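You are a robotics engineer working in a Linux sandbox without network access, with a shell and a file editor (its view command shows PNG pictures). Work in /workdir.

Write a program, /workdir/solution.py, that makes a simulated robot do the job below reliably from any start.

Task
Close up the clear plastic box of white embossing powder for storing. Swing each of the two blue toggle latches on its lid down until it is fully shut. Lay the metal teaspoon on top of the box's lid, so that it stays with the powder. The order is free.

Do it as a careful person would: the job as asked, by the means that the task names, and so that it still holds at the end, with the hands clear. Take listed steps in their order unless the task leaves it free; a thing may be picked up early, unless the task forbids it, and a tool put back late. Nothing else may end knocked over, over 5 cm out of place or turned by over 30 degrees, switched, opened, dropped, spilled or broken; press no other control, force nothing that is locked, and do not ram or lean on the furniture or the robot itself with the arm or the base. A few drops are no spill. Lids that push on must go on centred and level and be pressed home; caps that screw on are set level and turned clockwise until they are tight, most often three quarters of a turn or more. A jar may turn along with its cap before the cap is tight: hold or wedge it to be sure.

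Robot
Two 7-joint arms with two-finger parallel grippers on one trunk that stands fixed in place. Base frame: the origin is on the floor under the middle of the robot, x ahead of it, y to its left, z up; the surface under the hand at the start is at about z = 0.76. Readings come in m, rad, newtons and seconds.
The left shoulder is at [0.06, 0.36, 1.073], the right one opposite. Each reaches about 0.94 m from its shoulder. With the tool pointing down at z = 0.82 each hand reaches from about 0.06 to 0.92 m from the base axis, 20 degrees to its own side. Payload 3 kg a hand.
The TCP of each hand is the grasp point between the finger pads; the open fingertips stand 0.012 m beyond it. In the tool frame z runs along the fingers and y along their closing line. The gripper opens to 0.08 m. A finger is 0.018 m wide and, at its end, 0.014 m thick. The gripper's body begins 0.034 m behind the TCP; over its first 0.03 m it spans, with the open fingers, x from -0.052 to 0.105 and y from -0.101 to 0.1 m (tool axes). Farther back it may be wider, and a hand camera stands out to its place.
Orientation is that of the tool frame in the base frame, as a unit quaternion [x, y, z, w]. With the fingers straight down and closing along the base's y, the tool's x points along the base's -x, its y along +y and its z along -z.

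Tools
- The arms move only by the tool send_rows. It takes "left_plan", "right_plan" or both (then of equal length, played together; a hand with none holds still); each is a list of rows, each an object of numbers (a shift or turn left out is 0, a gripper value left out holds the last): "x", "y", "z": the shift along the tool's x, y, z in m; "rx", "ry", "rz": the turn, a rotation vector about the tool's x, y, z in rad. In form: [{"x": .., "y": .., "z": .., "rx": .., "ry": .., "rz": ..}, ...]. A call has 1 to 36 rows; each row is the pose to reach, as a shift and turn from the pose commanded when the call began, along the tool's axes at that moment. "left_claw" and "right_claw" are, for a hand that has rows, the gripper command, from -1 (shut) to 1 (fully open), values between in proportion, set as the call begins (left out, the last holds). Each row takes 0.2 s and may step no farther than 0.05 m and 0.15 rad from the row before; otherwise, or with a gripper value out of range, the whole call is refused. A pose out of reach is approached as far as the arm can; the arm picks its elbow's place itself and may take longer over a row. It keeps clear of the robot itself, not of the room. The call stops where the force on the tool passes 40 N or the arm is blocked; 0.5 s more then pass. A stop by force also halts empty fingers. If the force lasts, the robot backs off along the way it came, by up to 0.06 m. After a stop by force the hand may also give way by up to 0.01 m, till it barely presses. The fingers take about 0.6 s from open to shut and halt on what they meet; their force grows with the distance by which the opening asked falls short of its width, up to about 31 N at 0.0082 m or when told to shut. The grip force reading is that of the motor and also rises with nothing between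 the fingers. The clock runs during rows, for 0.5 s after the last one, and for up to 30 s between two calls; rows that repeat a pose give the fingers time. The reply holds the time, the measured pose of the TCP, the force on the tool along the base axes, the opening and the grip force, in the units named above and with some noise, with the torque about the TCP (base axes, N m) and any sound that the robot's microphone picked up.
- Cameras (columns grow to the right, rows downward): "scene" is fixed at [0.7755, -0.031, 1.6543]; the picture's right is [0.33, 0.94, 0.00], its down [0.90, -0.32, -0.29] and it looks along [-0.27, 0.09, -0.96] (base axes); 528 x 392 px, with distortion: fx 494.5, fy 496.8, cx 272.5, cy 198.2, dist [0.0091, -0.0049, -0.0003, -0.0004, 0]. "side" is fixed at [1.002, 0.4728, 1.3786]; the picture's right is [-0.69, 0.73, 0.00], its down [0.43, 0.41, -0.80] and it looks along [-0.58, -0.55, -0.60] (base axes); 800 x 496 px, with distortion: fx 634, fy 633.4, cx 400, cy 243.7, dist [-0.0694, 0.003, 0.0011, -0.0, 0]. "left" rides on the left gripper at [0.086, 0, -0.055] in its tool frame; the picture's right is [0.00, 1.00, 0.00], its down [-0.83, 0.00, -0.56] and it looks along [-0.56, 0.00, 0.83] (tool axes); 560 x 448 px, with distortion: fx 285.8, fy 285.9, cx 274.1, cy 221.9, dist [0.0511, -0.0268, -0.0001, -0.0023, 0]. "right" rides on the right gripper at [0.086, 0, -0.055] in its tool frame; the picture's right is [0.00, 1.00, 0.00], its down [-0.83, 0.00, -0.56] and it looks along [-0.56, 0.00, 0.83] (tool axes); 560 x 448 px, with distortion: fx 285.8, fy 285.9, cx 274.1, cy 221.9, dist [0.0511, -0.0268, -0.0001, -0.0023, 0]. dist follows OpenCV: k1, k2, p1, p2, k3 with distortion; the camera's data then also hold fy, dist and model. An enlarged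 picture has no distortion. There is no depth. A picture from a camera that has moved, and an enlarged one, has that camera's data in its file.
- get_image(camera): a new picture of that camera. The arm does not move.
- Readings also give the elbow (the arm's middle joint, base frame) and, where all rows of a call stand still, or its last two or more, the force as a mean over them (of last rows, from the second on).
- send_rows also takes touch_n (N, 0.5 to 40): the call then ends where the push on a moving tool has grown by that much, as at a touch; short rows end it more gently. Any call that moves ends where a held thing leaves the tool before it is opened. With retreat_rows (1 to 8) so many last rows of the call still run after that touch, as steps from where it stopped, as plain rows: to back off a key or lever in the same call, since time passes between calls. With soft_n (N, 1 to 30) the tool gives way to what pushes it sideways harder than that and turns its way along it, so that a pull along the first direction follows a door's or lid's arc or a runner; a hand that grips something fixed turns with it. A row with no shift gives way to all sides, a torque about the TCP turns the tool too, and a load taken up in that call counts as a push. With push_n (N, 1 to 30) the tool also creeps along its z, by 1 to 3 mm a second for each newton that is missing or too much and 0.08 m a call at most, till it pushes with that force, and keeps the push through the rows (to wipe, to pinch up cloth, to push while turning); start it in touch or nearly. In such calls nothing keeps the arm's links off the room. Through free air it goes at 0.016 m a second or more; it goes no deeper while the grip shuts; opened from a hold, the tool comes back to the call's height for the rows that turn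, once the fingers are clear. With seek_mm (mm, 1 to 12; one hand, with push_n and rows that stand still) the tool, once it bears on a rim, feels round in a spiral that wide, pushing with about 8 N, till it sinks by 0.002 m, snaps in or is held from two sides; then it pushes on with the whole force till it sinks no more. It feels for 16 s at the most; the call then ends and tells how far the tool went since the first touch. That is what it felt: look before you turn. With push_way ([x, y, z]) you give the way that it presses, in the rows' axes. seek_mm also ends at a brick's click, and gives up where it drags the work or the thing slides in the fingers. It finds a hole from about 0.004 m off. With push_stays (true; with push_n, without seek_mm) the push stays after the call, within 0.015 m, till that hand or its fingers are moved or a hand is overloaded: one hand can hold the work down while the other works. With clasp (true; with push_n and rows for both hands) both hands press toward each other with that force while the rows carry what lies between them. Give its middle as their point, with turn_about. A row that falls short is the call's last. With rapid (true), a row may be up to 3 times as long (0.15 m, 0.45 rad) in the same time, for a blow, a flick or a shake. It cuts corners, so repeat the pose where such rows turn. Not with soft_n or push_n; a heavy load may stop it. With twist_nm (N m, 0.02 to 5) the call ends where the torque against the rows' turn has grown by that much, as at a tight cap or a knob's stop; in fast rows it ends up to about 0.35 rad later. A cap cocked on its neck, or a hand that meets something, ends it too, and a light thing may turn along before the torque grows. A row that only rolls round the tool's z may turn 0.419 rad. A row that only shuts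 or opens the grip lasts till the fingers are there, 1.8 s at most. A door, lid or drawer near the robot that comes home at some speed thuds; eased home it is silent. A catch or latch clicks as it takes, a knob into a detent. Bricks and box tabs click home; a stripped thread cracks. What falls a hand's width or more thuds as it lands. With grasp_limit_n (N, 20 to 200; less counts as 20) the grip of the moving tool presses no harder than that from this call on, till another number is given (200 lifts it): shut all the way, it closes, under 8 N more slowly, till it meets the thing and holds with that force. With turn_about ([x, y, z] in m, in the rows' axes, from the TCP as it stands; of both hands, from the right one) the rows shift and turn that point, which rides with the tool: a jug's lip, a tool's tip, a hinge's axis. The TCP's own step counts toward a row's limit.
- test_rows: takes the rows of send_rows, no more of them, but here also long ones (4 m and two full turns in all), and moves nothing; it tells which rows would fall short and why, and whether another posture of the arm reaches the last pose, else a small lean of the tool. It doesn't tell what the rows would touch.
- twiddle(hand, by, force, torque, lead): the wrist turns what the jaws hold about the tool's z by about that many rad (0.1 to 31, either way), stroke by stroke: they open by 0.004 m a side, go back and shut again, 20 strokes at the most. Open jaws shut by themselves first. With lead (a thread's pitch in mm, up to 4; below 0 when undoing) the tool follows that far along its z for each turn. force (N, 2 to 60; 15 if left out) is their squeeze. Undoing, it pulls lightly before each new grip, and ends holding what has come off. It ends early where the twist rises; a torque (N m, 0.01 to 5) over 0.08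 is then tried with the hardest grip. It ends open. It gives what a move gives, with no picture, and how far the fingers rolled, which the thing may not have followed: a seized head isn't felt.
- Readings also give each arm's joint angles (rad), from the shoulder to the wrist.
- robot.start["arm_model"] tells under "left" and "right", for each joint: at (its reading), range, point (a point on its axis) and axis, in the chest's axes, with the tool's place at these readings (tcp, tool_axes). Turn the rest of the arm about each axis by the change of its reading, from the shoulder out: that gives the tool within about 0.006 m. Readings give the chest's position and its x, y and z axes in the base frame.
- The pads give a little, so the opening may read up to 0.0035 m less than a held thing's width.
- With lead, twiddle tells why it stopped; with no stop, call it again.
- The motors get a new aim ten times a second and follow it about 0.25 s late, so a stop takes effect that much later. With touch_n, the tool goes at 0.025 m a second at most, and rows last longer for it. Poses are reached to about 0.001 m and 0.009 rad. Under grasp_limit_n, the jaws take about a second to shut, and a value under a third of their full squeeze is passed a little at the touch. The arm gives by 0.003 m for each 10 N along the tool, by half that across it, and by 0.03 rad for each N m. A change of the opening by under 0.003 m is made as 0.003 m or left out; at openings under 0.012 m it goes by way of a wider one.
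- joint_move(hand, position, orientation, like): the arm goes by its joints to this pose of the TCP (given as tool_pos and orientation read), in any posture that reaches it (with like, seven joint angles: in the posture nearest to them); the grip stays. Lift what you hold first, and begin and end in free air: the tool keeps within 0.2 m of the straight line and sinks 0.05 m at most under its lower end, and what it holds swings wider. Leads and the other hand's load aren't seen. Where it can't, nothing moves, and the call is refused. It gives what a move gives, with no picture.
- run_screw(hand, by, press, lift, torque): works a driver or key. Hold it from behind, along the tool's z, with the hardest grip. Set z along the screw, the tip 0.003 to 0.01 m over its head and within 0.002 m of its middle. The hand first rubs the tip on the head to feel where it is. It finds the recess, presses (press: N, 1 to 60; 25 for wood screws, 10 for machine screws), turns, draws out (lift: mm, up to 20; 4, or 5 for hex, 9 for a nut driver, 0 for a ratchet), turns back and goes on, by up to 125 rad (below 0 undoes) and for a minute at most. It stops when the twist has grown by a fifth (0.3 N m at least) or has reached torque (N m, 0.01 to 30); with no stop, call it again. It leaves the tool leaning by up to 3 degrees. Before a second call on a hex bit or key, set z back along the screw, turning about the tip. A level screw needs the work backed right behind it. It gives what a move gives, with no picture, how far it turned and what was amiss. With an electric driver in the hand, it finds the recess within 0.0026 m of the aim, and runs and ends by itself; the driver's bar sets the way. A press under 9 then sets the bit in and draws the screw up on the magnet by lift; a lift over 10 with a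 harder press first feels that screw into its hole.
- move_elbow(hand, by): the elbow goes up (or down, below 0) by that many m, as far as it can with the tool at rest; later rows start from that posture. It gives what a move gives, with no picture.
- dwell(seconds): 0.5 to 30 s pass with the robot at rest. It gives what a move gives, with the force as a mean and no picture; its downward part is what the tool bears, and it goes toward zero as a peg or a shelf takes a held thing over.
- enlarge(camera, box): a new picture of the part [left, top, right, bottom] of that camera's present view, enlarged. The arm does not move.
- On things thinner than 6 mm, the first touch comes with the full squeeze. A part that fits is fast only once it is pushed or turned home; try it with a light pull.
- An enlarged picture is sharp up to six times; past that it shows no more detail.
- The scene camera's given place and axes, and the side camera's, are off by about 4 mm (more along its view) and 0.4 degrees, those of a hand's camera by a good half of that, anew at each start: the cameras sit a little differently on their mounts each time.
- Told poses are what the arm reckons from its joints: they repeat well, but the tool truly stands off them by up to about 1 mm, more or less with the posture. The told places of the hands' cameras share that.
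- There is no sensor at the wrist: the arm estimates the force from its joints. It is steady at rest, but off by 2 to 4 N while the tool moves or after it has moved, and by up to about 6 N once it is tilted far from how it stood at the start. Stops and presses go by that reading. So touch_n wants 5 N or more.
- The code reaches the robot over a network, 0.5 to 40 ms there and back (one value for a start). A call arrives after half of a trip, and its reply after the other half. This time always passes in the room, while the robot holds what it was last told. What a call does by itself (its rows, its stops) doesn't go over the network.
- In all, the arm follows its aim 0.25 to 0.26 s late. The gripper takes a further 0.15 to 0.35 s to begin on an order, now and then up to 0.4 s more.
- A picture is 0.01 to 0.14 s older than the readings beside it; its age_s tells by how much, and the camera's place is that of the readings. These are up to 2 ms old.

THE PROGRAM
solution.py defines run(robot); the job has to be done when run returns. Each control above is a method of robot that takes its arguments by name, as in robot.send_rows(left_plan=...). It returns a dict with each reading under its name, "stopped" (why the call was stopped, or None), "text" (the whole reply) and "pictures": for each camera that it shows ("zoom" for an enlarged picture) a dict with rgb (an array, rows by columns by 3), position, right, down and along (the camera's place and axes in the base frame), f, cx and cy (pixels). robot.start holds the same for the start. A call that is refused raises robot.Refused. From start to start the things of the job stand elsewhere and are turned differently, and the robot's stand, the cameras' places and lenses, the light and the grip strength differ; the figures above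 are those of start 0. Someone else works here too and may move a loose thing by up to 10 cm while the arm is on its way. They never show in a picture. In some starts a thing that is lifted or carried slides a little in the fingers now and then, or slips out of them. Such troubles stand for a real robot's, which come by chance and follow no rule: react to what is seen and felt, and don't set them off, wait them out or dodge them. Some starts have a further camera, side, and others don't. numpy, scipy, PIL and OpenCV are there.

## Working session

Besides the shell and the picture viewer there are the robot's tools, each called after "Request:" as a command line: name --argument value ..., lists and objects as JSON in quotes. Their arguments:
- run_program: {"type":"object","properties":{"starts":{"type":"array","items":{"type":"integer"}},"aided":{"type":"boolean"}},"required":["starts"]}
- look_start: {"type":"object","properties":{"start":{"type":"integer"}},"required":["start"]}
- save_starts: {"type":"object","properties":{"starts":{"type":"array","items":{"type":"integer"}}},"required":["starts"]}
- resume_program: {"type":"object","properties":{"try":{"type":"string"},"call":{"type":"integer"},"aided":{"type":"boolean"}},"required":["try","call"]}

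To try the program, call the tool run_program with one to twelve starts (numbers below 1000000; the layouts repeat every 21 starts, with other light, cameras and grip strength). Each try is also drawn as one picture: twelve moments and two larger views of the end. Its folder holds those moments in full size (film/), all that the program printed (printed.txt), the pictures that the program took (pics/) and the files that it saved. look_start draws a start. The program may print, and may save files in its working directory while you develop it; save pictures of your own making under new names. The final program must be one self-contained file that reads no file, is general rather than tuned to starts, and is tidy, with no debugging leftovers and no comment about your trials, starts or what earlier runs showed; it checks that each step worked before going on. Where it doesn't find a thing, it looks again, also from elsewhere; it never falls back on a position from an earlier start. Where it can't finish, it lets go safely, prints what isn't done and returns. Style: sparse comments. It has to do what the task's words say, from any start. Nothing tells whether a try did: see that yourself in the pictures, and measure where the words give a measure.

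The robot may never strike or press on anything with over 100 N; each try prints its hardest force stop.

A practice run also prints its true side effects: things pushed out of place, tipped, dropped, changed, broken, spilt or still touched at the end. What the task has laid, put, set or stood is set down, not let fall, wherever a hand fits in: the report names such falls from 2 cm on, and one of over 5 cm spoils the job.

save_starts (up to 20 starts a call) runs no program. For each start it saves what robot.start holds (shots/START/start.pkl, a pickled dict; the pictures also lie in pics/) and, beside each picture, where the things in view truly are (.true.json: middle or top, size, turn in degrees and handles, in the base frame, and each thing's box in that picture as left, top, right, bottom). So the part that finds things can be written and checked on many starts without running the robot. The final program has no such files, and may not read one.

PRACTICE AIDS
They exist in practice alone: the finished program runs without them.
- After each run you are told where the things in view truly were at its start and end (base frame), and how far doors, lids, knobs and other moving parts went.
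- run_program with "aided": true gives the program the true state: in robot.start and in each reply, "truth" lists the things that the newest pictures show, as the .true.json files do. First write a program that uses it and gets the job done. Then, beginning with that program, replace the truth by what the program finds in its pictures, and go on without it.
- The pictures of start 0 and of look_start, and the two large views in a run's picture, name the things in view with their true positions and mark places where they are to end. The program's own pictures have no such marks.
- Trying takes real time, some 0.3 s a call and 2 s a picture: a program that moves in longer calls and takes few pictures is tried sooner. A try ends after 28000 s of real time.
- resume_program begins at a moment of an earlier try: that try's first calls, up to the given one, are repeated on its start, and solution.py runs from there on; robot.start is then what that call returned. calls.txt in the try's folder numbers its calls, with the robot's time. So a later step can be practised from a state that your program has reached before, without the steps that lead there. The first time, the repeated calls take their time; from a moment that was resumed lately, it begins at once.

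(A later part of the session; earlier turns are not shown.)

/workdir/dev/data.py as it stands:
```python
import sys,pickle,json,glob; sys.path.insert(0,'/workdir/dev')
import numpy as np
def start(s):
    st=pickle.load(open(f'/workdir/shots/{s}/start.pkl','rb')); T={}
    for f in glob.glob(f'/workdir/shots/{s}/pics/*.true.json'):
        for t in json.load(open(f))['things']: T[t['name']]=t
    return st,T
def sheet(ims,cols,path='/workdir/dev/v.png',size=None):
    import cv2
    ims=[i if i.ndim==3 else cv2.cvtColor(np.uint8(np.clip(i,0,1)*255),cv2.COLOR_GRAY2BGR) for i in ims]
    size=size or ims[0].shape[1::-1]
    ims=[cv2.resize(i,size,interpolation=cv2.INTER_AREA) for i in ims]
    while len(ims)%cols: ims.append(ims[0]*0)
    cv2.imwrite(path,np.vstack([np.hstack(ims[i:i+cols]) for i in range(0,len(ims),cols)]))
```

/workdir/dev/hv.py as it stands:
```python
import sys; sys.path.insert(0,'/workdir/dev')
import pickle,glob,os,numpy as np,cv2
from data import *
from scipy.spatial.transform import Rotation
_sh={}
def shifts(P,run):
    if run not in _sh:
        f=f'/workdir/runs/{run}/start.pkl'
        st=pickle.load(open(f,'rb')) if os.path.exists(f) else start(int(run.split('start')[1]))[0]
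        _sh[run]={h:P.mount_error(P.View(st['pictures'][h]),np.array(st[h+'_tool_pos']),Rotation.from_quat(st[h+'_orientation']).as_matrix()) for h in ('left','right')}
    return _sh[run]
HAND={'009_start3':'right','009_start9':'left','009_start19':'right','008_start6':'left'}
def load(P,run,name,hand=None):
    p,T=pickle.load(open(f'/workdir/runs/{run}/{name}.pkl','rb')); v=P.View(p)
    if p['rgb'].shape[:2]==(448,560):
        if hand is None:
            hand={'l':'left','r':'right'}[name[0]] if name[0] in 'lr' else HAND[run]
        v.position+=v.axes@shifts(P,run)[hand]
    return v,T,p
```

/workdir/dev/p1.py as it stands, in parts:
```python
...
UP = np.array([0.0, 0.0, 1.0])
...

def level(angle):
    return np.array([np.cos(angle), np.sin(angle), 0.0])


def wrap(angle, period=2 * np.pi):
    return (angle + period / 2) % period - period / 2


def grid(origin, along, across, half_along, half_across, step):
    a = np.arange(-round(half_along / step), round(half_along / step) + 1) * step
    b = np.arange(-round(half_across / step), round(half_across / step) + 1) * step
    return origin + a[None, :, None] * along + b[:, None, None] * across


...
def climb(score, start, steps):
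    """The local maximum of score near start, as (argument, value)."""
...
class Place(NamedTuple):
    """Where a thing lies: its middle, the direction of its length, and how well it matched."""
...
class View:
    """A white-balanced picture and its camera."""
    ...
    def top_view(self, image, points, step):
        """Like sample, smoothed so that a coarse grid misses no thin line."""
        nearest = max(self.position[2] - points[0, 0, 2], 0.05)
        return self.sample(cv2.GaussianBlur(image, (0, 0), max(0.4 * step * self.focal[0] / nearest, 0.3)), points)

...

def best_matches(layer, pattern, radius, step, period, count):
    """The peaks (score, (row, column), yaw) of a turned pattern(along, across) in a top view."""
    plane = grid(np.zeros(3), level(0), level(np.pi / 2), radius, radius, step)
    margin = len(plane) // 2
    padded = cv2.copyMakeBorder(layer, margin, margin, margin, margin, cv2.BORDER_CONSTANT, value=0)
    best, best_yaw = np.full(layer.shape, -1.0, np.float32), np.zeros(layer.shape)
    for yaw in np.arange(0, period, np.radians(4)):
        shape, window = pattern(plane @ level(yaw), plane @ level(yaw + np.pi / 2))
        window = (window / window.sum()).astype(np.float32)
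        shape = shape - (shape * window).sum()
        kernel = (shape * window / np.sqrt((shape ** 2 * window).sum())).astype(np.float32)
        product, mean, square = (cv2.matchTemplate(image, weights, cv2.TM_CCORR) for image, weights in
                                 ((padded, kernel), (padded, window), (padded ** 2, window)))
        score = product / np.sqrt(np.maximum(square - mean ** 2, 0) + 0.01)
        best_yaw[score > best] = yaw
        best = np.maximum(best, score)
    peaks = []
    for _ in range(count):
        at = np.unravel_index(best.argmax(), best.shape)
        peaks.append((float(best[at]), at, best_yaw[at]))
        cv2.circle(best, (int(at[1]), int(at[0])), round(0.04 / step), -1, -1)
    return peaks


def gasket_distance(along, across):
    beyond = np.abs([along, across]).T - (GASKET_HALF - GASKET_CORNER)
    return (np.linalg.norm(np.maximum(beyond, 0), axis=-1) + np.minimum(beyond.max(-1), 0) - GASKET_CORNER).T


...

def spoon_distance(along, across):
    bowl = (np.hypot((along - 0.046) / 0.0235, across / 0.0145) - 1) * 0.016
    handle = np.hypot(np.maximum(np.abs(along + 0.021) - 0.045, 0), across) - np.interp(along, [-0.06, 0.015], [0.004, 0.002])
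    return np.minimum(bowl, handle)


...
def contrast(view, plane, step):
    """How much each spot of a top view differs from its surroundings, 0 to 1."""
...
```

View /workdir/dev/v.png

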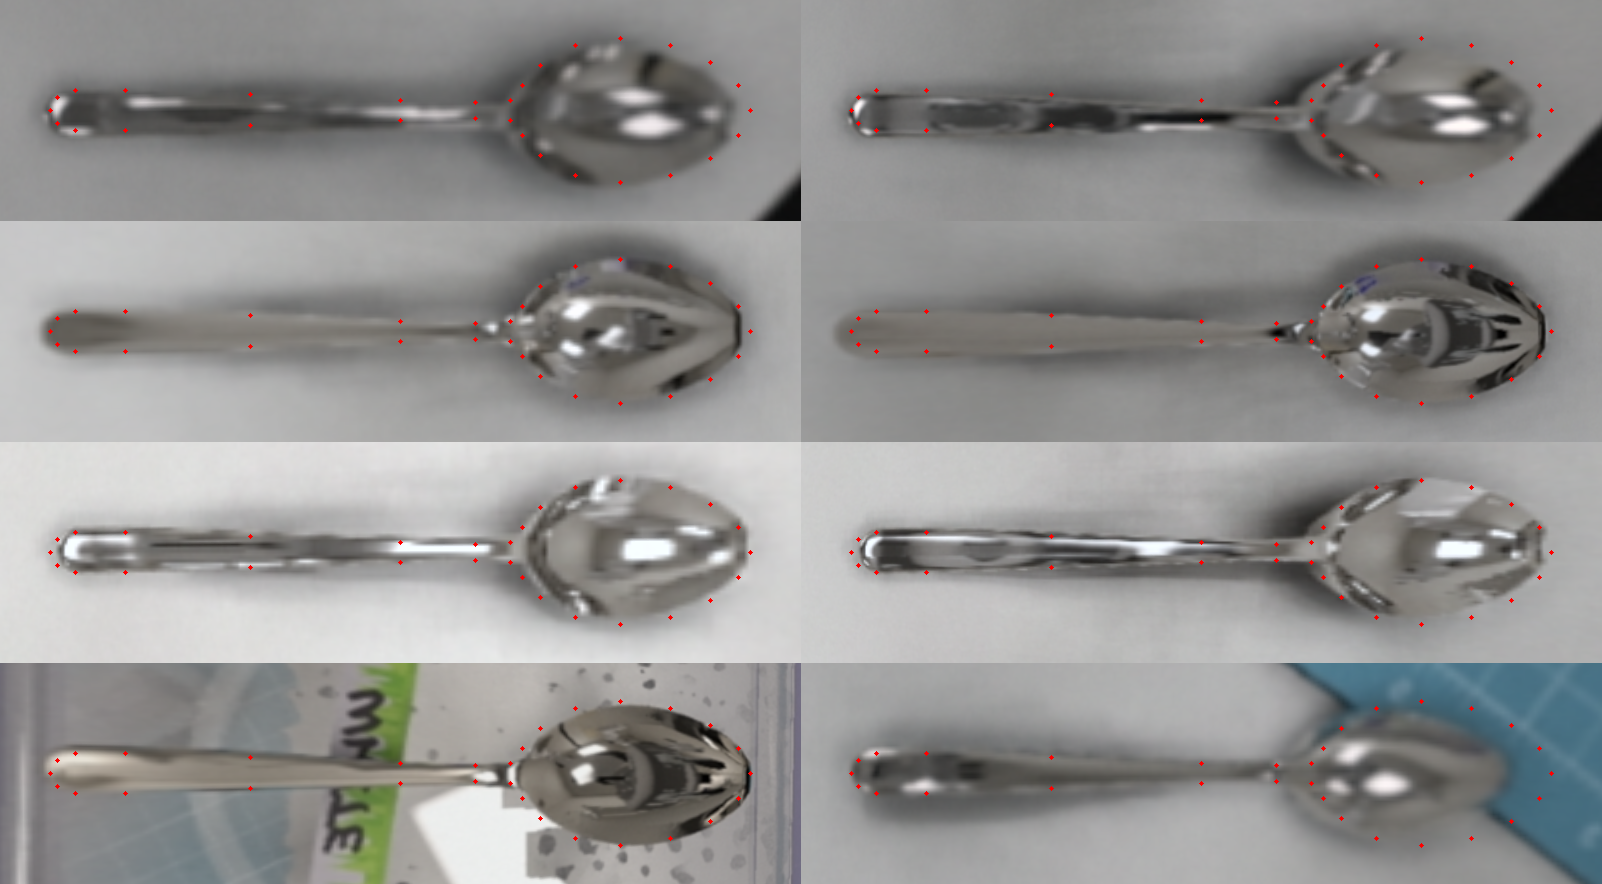

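```bash
cd /workdir/dev; python - <<'E'
s=open('p1.py').read()
a=s.index('def spoon_distance')
s=s[:a]+'''def spoon_outline(turned_over=False):
    """Points round the spoon, its direction there as a doubled angle, and the part that each belongs to."""
    side = np.array(SPOON_SIDE, float) / 1000
    if turned_over:
        side[:, 2] = SPOON_HEIGHT - side[:, 2]
    run = np.r_[0, np.cumsum(np.linalg.norm(np.diff(side[:, :2], axis=0), axis=1))]
    side = np.column_stack([np.interp(np.arange(0.0005, run[-1], 0.001), run, column) for column in side.T])
    points = np.vstack([side, side[::-1] * [1, -1, 1]])
    way = np.roll(points, -1, 0) - np.roll(points, 1, 0)
    return points, np.exp(2j * np.arctan2(way[:, 1], way[:, 0]))


def edge_field(view, plane, step):
    """The direction of the edges in a top view as doubled angles, of size 0 (none) to 1 (clear)."""
    top, seen = view.top_view(np.log(view.rgb + 20), plane, step)
    top = cv2.GaussianBlur(top, (0, 0), SM)
    slope = (cv2.Sobel(top, -1, 0, 1) - 1j * cv2.Sobel(top, -1, 1, 0)) / 8
    return (slope ** 2).mean(-1) / ((np.abs(slope) ** 2).mean(-1) + TAU ** 2) * seen
SM=0.6; TAU=0.01

def spoon_guesses(view, middle, half, count):
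    step, shrink = 0.001, 2
    plane = grid(middle + 0.009 * UP, level(0), level(np.pi / 2), *half, step)
    field = edge_field(view, plane, step)
    field = cv2.GaussianBlur(np.float32(np.dstack([field.real, field.imag])), (0, 0), 1.2)[::shrink, ::shrink]
    plane, radius = plane[::shrink, ::shrink], 37
    padded = cv2.copyMakeBorder(field, radius, radius, radius, radius, cv2.BORDER_CONSTANT, value=0)
    points, way = spoon_outline()

    def match(yaw):
        kernel = np.zeros((2 * radius + 1, 2 * radius + 1), complex)
        cells = np.round(Place(np.zeros(3), yaw).points(points) / (step * shrink)).astype(int) + radius
        np.add.at(kernel, (cells[:, 1], cells[:, 0]), way * np.exp(2j * yaw) / len(way))
        return cv2.matchTemplate(padded, np.float32(np.dstack([kernel.real, kernel.imag])), cv2.TM_CCORR)

    return best_matches(match, plane, 2 * np.pi, count)


def fit_spoon(view, guess):
    step = 0.0006
    base = guess.middle - 0.009 * UP
    best = None
    for over in (False, True):
        points, way = spoon_outline(over)
        local = grid(np.zeros(3), level(0), level(np.pi / 2), 0.09, 0.03, step)
        side = np.array(SPOON_SIDE) / 1000
        local[..., 2] = np.interp(local[..., 0], side[:, 0], SPOON_HEIGHT - side[:, 2] if over else side[:, 2])
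        start = Place(base, guess.yaw)
        field = edge_field(view, start.points(local), step)
        field = cv2.GaussianBlur(np.float32(np.dstack([field.real, field.imag])), (0, 0), 0.8)

        def agreement(pose):
            cells = (Place(np.array([*pose[:2], 0]), pose[2]).points(points) - local[0, 0])[None, :, :2] / step
            found = cv2.remap(field, np.float32(cells), None, cv2.INTER_LINEAR)[0] @ [1, 1j]
            return (found * np.conj(way * np.exp(2j * pose[2]))).real

        def sc(pose):
            return agreement(pose).mean()
        pose, score = max((climb(sc, [a, 0, 0], np.array([0.002, 0.001, 0.02])) for a in (-0.005, 0, 0.005)), key=lambda r: r[1])
        ag = agreement(pose)
        bowl = points[:, 0] > 0.022
        parts = [ag[bowl & (points[:, 1] > 0)].mean(), ag[bowl & (points[:, 1] < 0)].mean(), ag[~bowl & (points[:, 1] > 0)].mean(), ag[~bowl & (points[:, 1] < 0)].mean(), ag[points[:,0]<-0.066].mean()]
        if best is None or score > best[0].score:
            best = Place(start.points([*pose[:2], 0]), wrap(guess.yaw + pose[2]), score), over, np.array(parts)
    return best
'''
a=s.index('def best_matches'); b=s.index('def gasket_distance')
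s=s[:a]+'''def best_matches(match, plane, period, count):
    """The places where match(yaw), a map of scores over the plane, peaks."""
    best, best_yaw = np.full(plane.shape[:2], -1.0, np.float32), np.zeros(plane.shape[:2])
    for yaw in np.arange(0, period, np.radians(3)):
        score = match(yaw)
        best_yaw[score > best] = yaw
        best = np.maximum(best, score)
    peaks = []
    for _ in range(count):
        at = np.unravel_index(best.argmax(), best.shape)
        peaks.append(Place(plane[at], best_yaw[at], float(best[at])))
        best[np.linalg.norm(plane - plane[at], axis=-1) < 0.03] = -1
    return peaks


'''+s[b:]
s=s.replace('''def level(angle)''','''# One side of the spoon as it lies, from the handle's end to the bowl's tip: (along, across, height) in mm.
SPOON_SIDE = [(-70.5, 0, 3), (-69, 2.6, 3), (-65.5, 4, 3.5), (-55, 4.2, 5), (-30, 3.4, 8), (0, 2.3, 11), (14, 1.8, 13.5),
              (21, 2.2, 13.5), (23.5, 5, 13), (27, 9, 12.5), (34, 12.7, 12.5), (43, 13.9, 12.5), (53, 12.6, 12.5),
              (61, 9, 12.5), (66.5, 4.5, 12.5), (68.5, 0, 12.5)]
SPOON_HEIGHT = 0.016


def level(angle)''',1)
open('p2.py','w').write(s)
E
cat > t8.py <<'E'
from hv import *; import p2 as P, time
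np.set_printoptions(precision=2,suppress=True,linewidth=150)
if len(sys.argv)>1: P.SM=float(sys.argv[1]); P.TAU=float(sys.argv[2])
L=[(r,f'{k}{i}') for r in ('009_start3','009_start9','009_start19') for i in range(4) for k in ('hi','mid')]+[(r,n) for r in ('009_start9','009_start19') for n in ('ldone','rdone','fell1','fell2')]+[('008_start6',n) for n in ('sp_hi','sp_mid','sp_lo','done')]
for run,n in L:
    v,T,p=load(P,run,n,hand=None if n[0] in 'lr' else HAND[run]); t=T['teaspoon']; c=np.array(t['centre']); z=0.819 if c[2]>0.8 else 0.76
    t0=time.time()
    G=P.spoon_guesses(v,np.array([c[0],c[1],z]),(0.2,0.2),4); F=[P.fit_spoon(v,g) for g in G]
    d=[np.linalg.norm((f[0].middle-c)[:2]) for f in F]; i=int(np.argmin(d)); f=F[i]; u=P.level(np.radians(t['yaw'])); e=(f[0].middle-c)*1000
    o=max((F[j] for j in range(4) if j!=i),key=lambda f:f[0].score)
    print(run[4:],n,'rank',i,'%.2f/%.2f'%(G[i].score,max(G[j].score for j in range(4) if j!=i)),'err %.1f %.1f %.1f'%(e@u,np.cross(u,e)[2],np.degrees(P.wrap(f[0].yaw-np.radians(t['yaw'])))),int(f[1]),'%.2f'%f[0].score,f[2],'| %.2f'%o[0].score,o[2],'%.1fs'%(time.time()-t0))
E
python t8.py
```

```text
start3 hi0 rank 0 0.66/0.50 err -0.5 -2.6 -1.5 1 0.68 [0.31 0.77 0.64 0.87 0.4 ] | 0.50 [0.18 0.31 0.47 0.84 0.48] 0.7s
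start3 mid0 rank 0 0.61/0.55 err 8.1 -2.4 -2.1 1 0.61 [0.31 0.64 0.63 0.75 0.26] | 0.54 [0.11 0.4  0.8  0.61 0.29] 0.7s
start3 hi1 rank 0 0.67/0.48 err -0.5 -2.8 -1.6 1 0.71 [0.32 0.79 0.71 0.89 0.46] | 0.44 [0.25 0.33 0.5  0.56 0.09] 0.7s
start3 mid1 rank 0 0.63/0.55 err 17.5 -6.3 -1.9 1 0.68 [0.28 0.75 0.71 0.85 0.32] | 0.52 [0.55 0.51 0.39 0.63 0.09] 0.7s
start3 hi2 rank 0 0.65/0.58 err -2.1 -1.0 1.7 1 0.65 [0.51 0.48 0.71 0.77 0.42] | 0.56 [ 0.27  0.41  0.53  0.84 -0.01] 0.6s
start3 mid2 rank 2 0.52/0.56 err -2.8 3.7 -2.7 1 0.56 [0.54 0.43 0.88 0.32 0.16] | 0.58 [0.21 0.44 0.65 0.81 0.03] 0.6s
start3 hi3 rank 0 0.62/0.59 err -0.5 -4.9 -1.3 1 0.68 [0.29 0.71 0.79 0.77 0.39] | 0.58 [0.54 0.21 0.61 0.78 0.12] 0.6s
start3 mid3 rank 0 0.57/0.50 err -1.2 -0.4 -0.1 0 0.68 [0.62 0.7  0.72 0.65 0.66] | 0.50 [0.   0.   0.83 0.74 0.23] 0.6s
start9 hi0 rank 0 0.69/0.45 err -0.6 3.0 1.9 0 0.74 [0.83 0.42 0.81 0.8  0.84] | 0.43 [ 0.21 -0.    0.64  0.59  0.22] 0.6s
start9 mid0 rank 0 0.58/0.55 err 1.5 3.7 0.5 0 0.64 [0.79 0.61 0.78 0.45 0.19] | 0.53 [ 0.69  0.01  0.73  0.54 -0.05] 0.6s
start9 hi1 rank 2 0.58/0.63 err 5.8 53.8 -1.4 0 0.58 [0.31 0.15 0.8  0.77 0.16] | 0.61 [0.32 0.59 0.74 0.65 0.07] 0.6s
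start9 mid1 rank 2 0.65/0.67 err 11.4 50.7 -6.3 0 0.68 [0.73 0.17 0.8  0.84 0.24] | 0.68 [0.53 0.22 0.81 0.89 0.03] 0.6s
start9 hi2 rank 0 0.61/0.59 err 2.1 -0.8 0.2 0 0.73 [0.69 0.5  0.77 0.84 0.09] | 0.66 [0.36 0.43 0.78 0.84 0.11] 0.6s
start9 mid2 rank 0 0.65/0.53 err 2.2 -1.0 0.1 0 0.78 [0.72 0.72 0.77 0.85 0.07] | 0.52 [0.58 0.21 0.42 0.76 0.02] 0.6s
start9 hi3 rank 0 0.64/0.46 err 1.9 -2.0 -0.5 0 0.69 [0.31 0.86 0.69 0.8  0.69] | 0.42 [ 0.41 -0.01  0.78  0.31  0.12] 0.6s
start9 mid3 rank 0 0.55/0.47 err 0.3 -2.8 -0.4 0 0.61 [0.16 0.81 0.59 0.79 0.31] | 0.44 [0.31 0.44 0.39 0.57 0.4 ] 0.6s
start19 hi0 rank 0 0.64/0.54 err 0.3 3.0 2.5 1 0.63 [0.63 0.17 0.89 0.63 0.7 ] | 0.53 [0.33 0.29 0.85 0.48 0.21] 0.7s
start19 mid0 rank 0 0.59/0.55 err 8.1 3.5 3.0 1 0.67 [0.52 0.3  0.92 0.73 0.3 ] | 0.61 [0.34 0.14 0.84 0.8  0.14] 0.8s
start19 hi1 rank 0 0.63/0.62 err -18.9 52.6 -175.3 0 0.63 [0.15 0.61 0.73 0.83 0.08] | 0.63 [0.39 0.15 0.78 0.9  0.65] 0.7s
start19 mid1 rank 1 0.61/0.66 err 10.7 51.4 -5.2 0 0.62 [0.22 0.41 0.88 0.71 0.02] | 0.64 [0.26 0.47 0.88 0.7  0.07] 0.6s
start19 hi2 rank 0 0.61/0.58 err 1.1 1.1 1.9 0 0.66 [0.54 0.45 0.8  0.71 0.57] | 0.60 [0.5  0.11 0.67 0.89 0.18] 0.6s
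start19 mid2 rank 0 0.61/0.56 err 1.5 0.9 2.7 0 0.70 [0.51 0.4  0.84 0.84 0.47] | 0.56 [0.49 0.48 0.32 0.89 0.11] 0.6s
start19 hi3 rank 0 0.68/0.55 err 2.6 -3.2 -2.3 1 0.69 [0.34 0.68 0.81 0.79 0.59] | 0.55 [0.26 0.37 0.57 0.79 0.16] 0.6s
start19 mid3 rank 1 0.58/0.59 err 11.2 -3.9 -3.2 1 0.61 [0.41 0.66 0.66 0.66 0.  ] | 0.64 [ 0.34  0.37  0.76  0.86 -0.09] 0.6s
start9 ldone rank 3 0.59/0.64 err -16.3 51.5 -178.5 1 0.57 [-0.02  0.63  0.74  0.7   0.11] | 0.65 [0.4  0.37 0.82 0.81 0.09] 0.6s
start9 rdone rank 1 0.61/0.62 err 10.4 57.2 -4.0 0 0.61 [0.61 0.08 0.69 0.83 0.1 ] | 0.62 [0.19 0.42 0.76 0.86 0.08] 0.6s
start9 fell1 rank 0 0.63/0.59 err 2.0 -0.8 0.2 0 0.75 [0.67 0.61 0.79 0.83 0.3 ] | 0.65 [0.31 0.35 0.85 0.84 0.24] 0.6s
start9 fell2 rank 0 0.62/0.47 err 2.5 -1.6 -1.3 0 0.67 [0.27 0.82 0.73 0.76 0.71] | 0.43 [0.42 0.03 0.63 0.47 0.02] 0.6s
start19 ldone rank 2 0.63/0.65 err 12.4 54.0 -4.0 0 0.63 [0.5  0.11 0.82 0.8  0.  ] | 0.64 [0.37 0.35 0.79 0.8  0.09] 0.6s
start19 rdone rank 3 0.61/0.63 err 11.2 57.2 -4.1 0 0.59 [0.52 0.06 0.7  0.81 0.03] | 0.66 [0.47 0.51 0.83 0.69 0.07] 0.6s
start19 fell1 rank 0 0.61/0.57 err 1.3 1.6 2.1 0 0.65 [0.54 0.42 0.77 0.73 0.61] | 0.63 [0.16 0.43 0.84 0.81 0.09] 0.6s
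start19 fell2 rank 0 0.63/0.53 err 1.3 -2.5 -4.2 1 0.63 [0.33 0.67 0.75 0.65 0.63] | 0.49 [ 0.14  0.35  0.53  0.73 -0.02] 0.7s
start6 sp_hi rank 0 0.60/0.50 err 1.9 3.3 0.5 0 0.65 [0.84 0.56 0.79 0.46 0.32] | 0.50 [0.32 0.29 0.35 0.89 0.1 ] 0.7s
start6 sp_mid rank 0 0.55/0.52 err 3.3 -0.2 0.4 0 0.75 [0.67 0.55 0.82 0.84 0.72] | 0.48 [0.46 0.43 0.14 0.87 0.02] 0.7s
start6 sp_lo rank 0 0.55/0.53 err 3.8 -0.3 0.2 0 0.77 [0.72 0.64 0.81 0.84 0.21] | 0.50 [0.13 0.35 0.42 0.88 0.18] 0.6s
start6 done rank 1 0.59/0.62 err -8.4 -56.3 176.3 0 0.60 [ 0.72 -0.03  0.83  0.65  0.03] | 0.62 [0.25 0.2  0.84 0.87 0.03] 0.6s
```

```bash
cd /workdir/dev; python - <<'E'
s=open('p2.py').read()
a=s.index('def spoon_outline')
s=s[:a]+'''K=dict(sm=0.6,tau=0.008,hp=2.5,al=1.0,nb=3.0,out=0.005,wo=0.7,wb=0.5,we=0.3,cb=1.2,fb=0.6)
def spoon_parts():
    """For the bowl and for the handle: points, and the edge directions (doubled angles) that count for or against."""
    side = np.array(SPOON_SIDE, float)[:, :2] @ [0.001, 0.001j]
    run = np.r_[0, np.cumsum(np.abs(np.diff(side)))]
    side = np.interp(np.arange(0.0005, run[-1], 0.001), run, side)
    rim = np.r_[side, side[::-1].conj()]
    way = np.exp(1j * np.angle(np.roll(rim, -1) - np.roll(rim, 1)))
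    halo = rim + K['out'] * 1j * way
    bowl = rim.real > 0.022
    curve = way[bowl] ** 2 - np.mean(way[bowl] ** 2)
    curve /= np.abs(curve).sum()
    straight = way[~bowl] ** 2 / np.count_nonzero(~bowl)
    beyond = np.array([a + 1j * b for a in np.arange(-0.086, -0.075, 0.001) for b in (-0.004, 0.004)])
    return [(np.r_[rim[bowl], halo[bowl]], np.r_[curve, -K['wb'] * curve]),
            (np.r_[rim[~bowl], halo[~bowl], beyond], np.r_[straight, -K['wo'] * straight, np.full(len(beyond), -K['we'] / len(beyond))])]


def edge_field(view, plane, step, blur):
    """The direction of the crisp edges in a top view as doubled angles (two layers), of size 0 to 1."""
    def smooth(image, mm):
        return cv2.GaussianBlur(image, (0, 0), mm / 1000 / step)

    top, seen = view.top_view(np.log(view.rgb + 20), plane, step)
    top = smooth(top, K['sm']) - smooth(top, K['hp'])
    down, right = np.gradient(top / (1000 * step), axis=(0, 1))
    energy = (down ** 2 + right ** 2).mean(-1)
    field = np.dstack([(down ** 2 - right ** 2).mean(-1), -2 * (down * right).mean(-1)])
    return smooth(field * (seen / (energy + K['al'] * smooth(energy, K['nb']) + K['tau'] ** 2))[..., None], blur)

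def both(bowl, handle):
    return np.sqrt(np.maximum(bowl, 0) * np.maximum(handle, 0))

def spoon_guesses(view, middle, half, count):
    step, radius = 0.002, 45
    plane = grid(middle + 0.009 * UP, level(0), level(np.pi / 2), *half, step / 2)
    field = np.pad(edge_field(view, plane, step / 2, K['cb'])[::2, ::2], ((radius, radius), (radius, radius), (0, 0)))
    parts = spoon_parts()

    def part_match(spots, ways):
        kernel = np.zeros((2 * radius + 1, 2 * radius + 1, 2), np.float32)
        rows, columns = np.round([spots.imag / step, spots.real / step]).astype(int) + radius
        np.add.at(kernel, (rows, columns), np.column_stack([ways.real, ways.imag]))
        return cv2.matchTemplate(field, kernel, cv2.TM_CCORR)

    def match(yaw):
        turn = np.exp(1j * yaw)
        return both(*(part_match(spots * turn, ways * turn ** 2) for spots, ways in parts))

    return best_matches(match, plane[::2, ::2], 2 * np.pi, count)


def fit_spoon(view, guess):
    step = 0.0005
    start = Place(guess.middle - 0.009 * UP, guess.yaw)
    parts = spoon_parts()
    side = np.array(SPOON_SIDE) / 1000
    best = None
    for over in (False, True):
        local = grid(np.zeros(3), level(0), level(np.pi / 2), 0.1, 0.035, step)
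        local[..., 2] = np.interp(local[..., 0], side[:, 0], SPOON_HEIGHT - side[:, 2] if over else side[:, 2])
        field = edge_field(view, start.points(local), step, K['fb'])

        def part_match(spots, ways):
            cells = np.float32((np.dstack([spots.real, spots.imag]) - local[0, 0, :2]) / step)
            return np.sum(cv2.remap(field, cells, None, cv2.INTER_LINEAR) * np.dstack([ways.real, ways.imag]))

        def ps(pose):
            turn = np.exp(1j * pose[2])
            return [part_match(spots * turn + complex(*pose[:2]), ways * turn ** 2) for spots, ways in parts]
        pose, score = max((climb(lambda q: both(*ps(q)), [a, 0, 0], np.array([0.002, 0.001, 0.02])) for a in (-0.005, 0, 0.005)), key=lambda r: r[1])
        if best is None or score > best[0].score:
            best = Place(start.points([*pose[:2], 0]), wrap(guess.yaw + pose[2]), score), over, np.array(ps(pose))
    return best
'''
open('p2.py','w').write(s)
E
sed -i 's/^if len(sys.argv)>1.*/for a in sys.argv[1:]: P.K[a.split("=")[0]]=float(a.split("=")[1])/' t8.py; python t8.py
```

```text
start3 hi0 rank 0 0.18/0.15 err -0.6 1.2 0.2 0 0.28 [0.32 0.24] | 0.19 [0.18 0.2 ] 1.3s
start3 mid0 rank 0 0.17/0.15 err 97.8 -13.3 -57.9 0 0.20 [0.11 0.36] | 0.21 [0.16 0.29] 1.3s
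start3 hi1 rank 0 0.19/0.14 err -0.5 0.9 0.2 0 0.31 [0.35 0.27] | 0.20 [0.14 0.29] 1.2s
start3 mid1 rank 0 0.17/0.17 err 11.9 -3.2 -0.7 0 0.26 [0.22 0.31] | 0.22 [0.14 0.35] 1.3s
start3 hi2 rank 1 0.16/0.17 err 5.8 -0.1 -6.5 1 0.20 [0.15 0.26] | 0.22 [0.2  0.25] 1.2s
start3 mid2 rank 0 0.17/0.16 err 1.6 0.8 -0.1 1 0.25 [0.22 0.28] | 0.24 [0.19 0.3 ] 1.4s
start3 hi3 rank 0 0.22/0.17 err -0.4 -0.8 -0.3 0 0.33 [0.35 0.32] | 0.22 [0.19 0.26] 1.4s
start3 mid3 rank 0 0.22/0.17 err 0.1 -0.7 -0.1 0 0.28 [0.3  0.27] | 0.22 [0.15 0.33] 1.3s
start9 hi0 rank 0 0.17/0.13 err 1.1 -0.1 -0.4 0 0.23 [0.21 0.25] | 0.18 [0.16 0.21] 1.2s
start9 mid0 rank 1 0.15/0.18 err -123.8 -61.7 19.1 0 0.15 [0.13 0.18] | 0.20 [0.16 0.26] 1.2s
start9 hi1 rank 0 0.25/0.19 err 2.3 0.3 0.6 0 0.37 [0.32 0.44] | 0.24 [0.23 0.25] 1.2s
start9 mid1 rank 0 0.24/0.16 err 2.6 -0.2 0.8 0 0.37 [0.32 0.43] | 0.22 [0.14 0.32] 1.2s
start9 hi2 rank 0 0.20/0.18 err 1.6 -0.8 0.2 0 0.35 [0.29 0.42] | 0.21 [0.18 0.25] 1.2s
start9 mid2 rank 0 0.21/0.18 err 1.8 -0.9 0.2 0 0.37 [0.33 0.41] | 0.19 [0.15 0.25] 1.4s
start9 hi3 rank 0 0.18/0.14 err 3.8 0.2 1.4 0 0.25 [0.33 0.19] | 0.16 [0.12 0.22] 1.4s
start9 mid3 rank 3 0.15/0.16 err 3.3 0.5 0.5 0 0.23 [0.24 0.22] | 0.22 [0.18 0.27] 1.1s
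start19 hi0 rank 0 0.22/0.15 err 2.2 -0.7 -0.6 0 0.34 [0.35 0.34] | 0.15 [0.13 0.18] 1.1s
start19 mid0 rank 0 0.16/0.16 err -22.6 31.7 10.6 1 0.17 [0.16 0.19] | 0.20 [0.15 0.25] 1.1s
start19 hi1 rank 0 0.19/0.18 err 6.3 -1.9 0.1 0 0.26 [0.18 0.39] | 0.23 [0.22 0.24] 1.1s
start19 mid1 rank 0 0.18/0.16 err 0.6 -1.7 -0.0 0 0.32 [0.22 0.45] | 0.23 [0.18 0.29] 1.2s
start19 hi2 rank 3 0.15/0.16 err 12.7 0.9 -1.0 0 0.20 [0.19 0.21] | 0.21 [0.17 0.25] 1.2s
start19 mid2 rank 0 0.17/0.17 err 12.6 1.5 1.1 1 0.22 [0.14 0.35] | 0.21 [0.23 0.2 ] 1.3s
start19 hi3 rank 0 0.22/0.15 err 1.6 0.6 -0.6 0 0.32 [0.38 0.28] | 0.20 [0.17 0.24] 1.3s
start19 mid3 rank 2 0.15/0.17 err 138.8 -73.6 147.2 0 0.16 [0.2  0.13] | 0.20 [0.23 0.18] 1.1s
start9 ldone rank 0 0.30/0.17 err 4.1 0.1 0.4 0 0.43 [0.44 0.43] | 0.21 [0.17 0.26] 1.1s
start9 rdone rank 0 0.22/0.17 err -3.8 -1.0 0.6 0 0.30 [0.22 0.4 ] | 0.25 [0.2 0.3] 1.1s
start9 fell1 rank 0 0.21/0.19 err 1.7 -0.9 0.4 0 0.36 [0.3  0.42] | 0.21 [0.18 0.25] 1.1s
start9 fell2 rank 0 0.19/0.14 err 4.0 0.6 0.9 0 0.26 [0.35 0.2 ] | 0.16 [0.14 0.19] 1.1s
start19 ldone rank 0 0.29/0.17 err 3.6 -0.8 0.1 0 0.46 [0.46 0.47] | 0.21 [0.22 0.2 ] 1.1s
start19 rdone rank 0 0.19/0.18 err -2.2 -2.1 -0.2 0 0.31 [0.2  0.48] | 0.23 [0.18 0.3 ] 1.1s
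start19 fell1 rank 1 0.15/0.16 err 4.6 1.4 3.3 0 0.19 [0.13 0.29] | 0.21 [0.18 0.25] 1.3s
start19 fell2 rank 0 0.18/0.16 err 1.7 0.8 -0.9 0 0.28 [0.32 0.25] | 0.20 [0.17 0.23] 1.2s
start6 sp_hi rank 0 0.17/0.14 err 2.9 -0.0 0.1 0 0.28 [0.22 0.34] | 0.15 [0.2  0.11] 1.1s
start6 sp_mid rank 0 0.16/0.15 err 2.9 -0.2 0.4 0 0.31 [0.21 0.46] | 0.19 [0.15 0.24] 1.1s
start6 sp_lo rank 0 0.17/0.14 err 3.1 -0.3 0.3 0 0.35 [0.26 0.48] | 0.18 [0.13 0.24] 1.1s
start6 done rank 0 0.26/0.17 err 3.4 -0.3 0.1 0 0.37 [0.31 0.43] | 0.23 [0.25 0.21] 1.1s
```

```bash
cd /workdir/dev; cat > t9.py <<'E'
from hv import *; import p1 as P
L=[('009_start3','hi0'),('009_start3','hi2'),('009_start9','hi0'),('009_start9','mid0'),('009_start9','hi2'),('009_start19','hi2'),('009_start19','mid3'),('009_start9','hi1'),('009_start19','hi1'),('009_start9','scene1'),('009_start19','scene1'),('009_start3','scene0')]
ims=[]
for run,n in L:
    v,T,p=load(P,run,n); t=T['teaspoon']; c=np.array(t['centre']); z=0.819 if c[2]>0.8 else 0.76; y=np.radians(t['yaw'])
    step=0.001
    g=P.grid(np.array([c[0],c[1],z+.009]),P.level(y),P.level(y+np.pi/2),0.14,0.05,step)
    top,seen=v.top_view(v.rgb,g,step); top=np.uint8(np.clip(top,0,255))
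    ground=cv2.medianBlur(top,41); sh=np.log(top.astype(np.float32)+25)
    apart=np.abs(sh-np.log(ground.astype(np.float32)+25)).max(-1)
    hp=np.abs(sh-cv2.GaussianBlur(sh,(0,0),1.5)).max(-1); busy=cv2.GaussianBlur(hp,(0,0),1.0)
    d=sh-np.log(ground.astype(np.float32)+25); chroma=np.linalg.norm(d-d.mean(-1,keepdims=True),axis=-1)
    ims+= [top[:,:,::-1],apart/0.4,busy/0.06,cv2.GaussianBlur(chroma,(0,0),1)/0.1]
sheet(ims,4,size=(420,150))
E
python t9.py
```

```text
(no output)
```

View /workdir/dev/v.png

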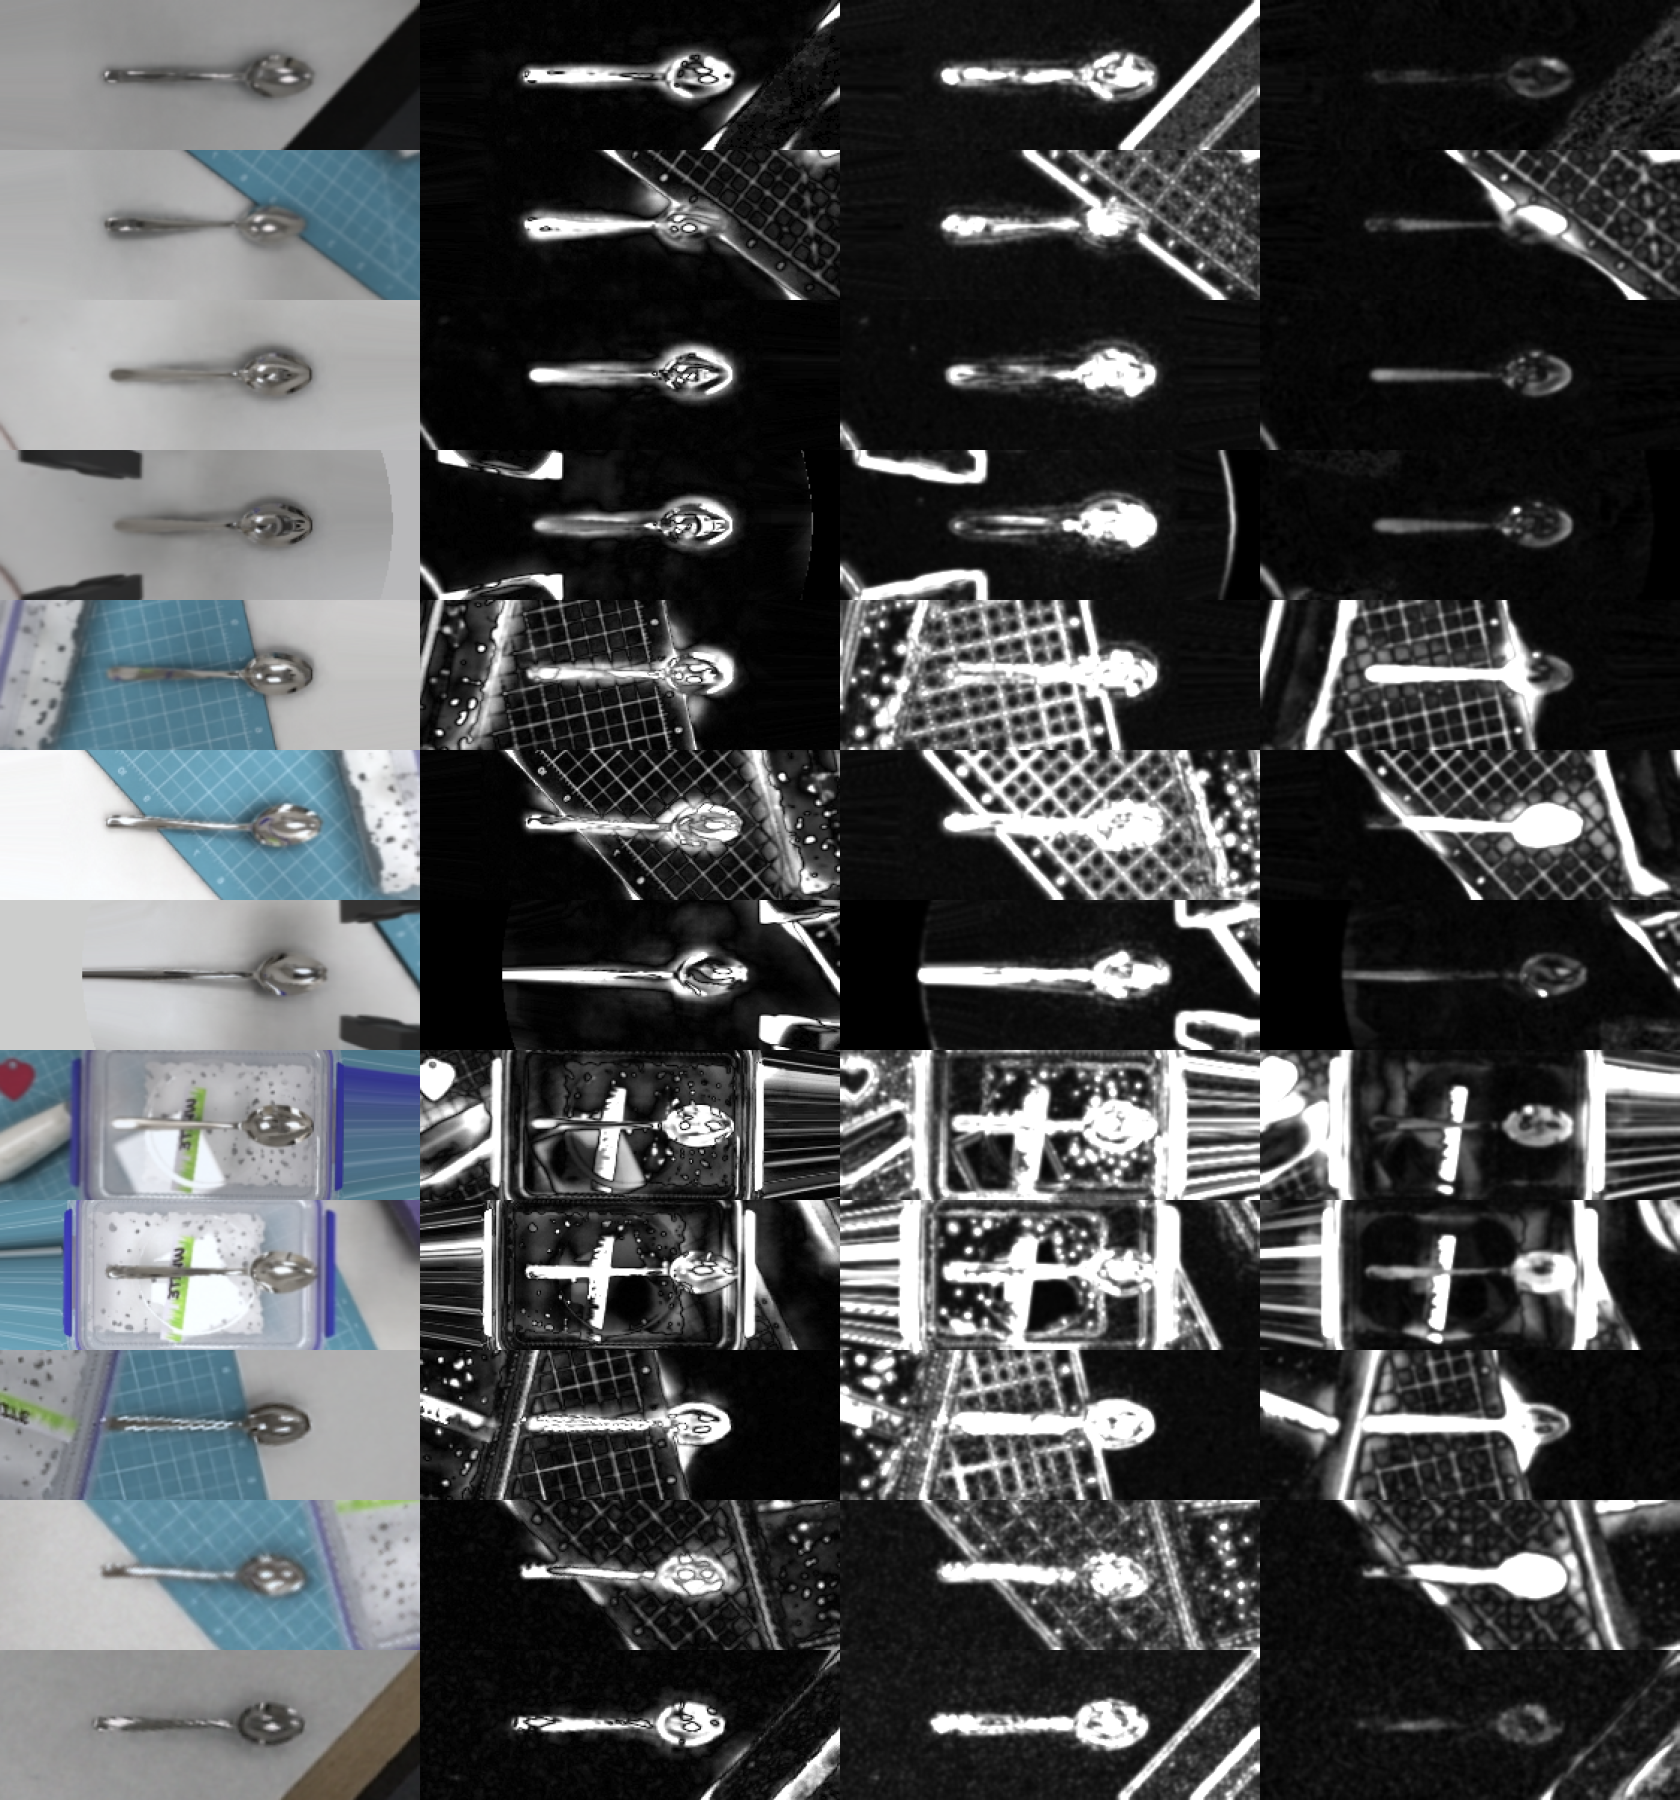

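```bash
cd /workdir/dev; cat > t10.py <<'E'
from hv import *; import p1 as P, p2 as Q, time
from multiprocessing import Pool
cv2.setNumThreads(1)
def views():
    for r in ('009_start3','009_start9','009_start19'):
        for n in [f'{k}{i}' for i in range(4) for k in ('hi','mid')]+['ldone','rdone','fell1','fell2','scene0','scene1','scene2','lshut','rshut']: yield ('run',r,n)
    for n in ('sp_hi','sp_mid','sp_lo','done'): yield ('run','008_start6',n)
    for s in range(61):
        for cam in ('scene','side','left','right'): yield ('start',s,cam)
def get(P,key):
    kind,a,b=key
    if kind=='run':
        v,T,p=load(P,a,b,hand=None if b[0] in 'lr' else HAND[a])
    else:
        st,T=start(a)
        if b not in st['pictures']: return None
        v=P.View(st['pictures'][b])
    return v,T.get('teaspoon')
def work(key):
    g=get(P,key)
    if g is None or g[1] is None: return []
    v,t=g; c=np.array(t['centre']); z=0.819 if c[2]>0.8 else 0.76
    hand=v.rgb.shape[:2]==(448,560)
    if hand: mid,half=np.array([*(v.position+v.axes[:,2]*0.15)[:2],z+.009]),(0.3,0.3)
    else: mid,half=np.array([0.56,0,z+.009]),(0.45,0.75)
    step=0.002; plane=P.grid(mid,P.level(0),P.level(np.pi/2),*half,step)
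    layer=P.contrast(v,plane,step); out=[]
    for score,at,yaw in P.best_matches(layer,P.spoon_pattern,0.086,step,2*np.pi,8):
        out.append((key,plane[at],yaw,score,t))
    return out
if __name__=='__main__':
    with Pool(2) as p: R=sum(p.map(work,list(views())),[])
    pickle.dump(R,open('cands.pkl','wb')); print(len(R))
E
time python t10.py
```

```text
2392
real	2m4.168s
user	3m56.410s
sys	0m3.208s
```

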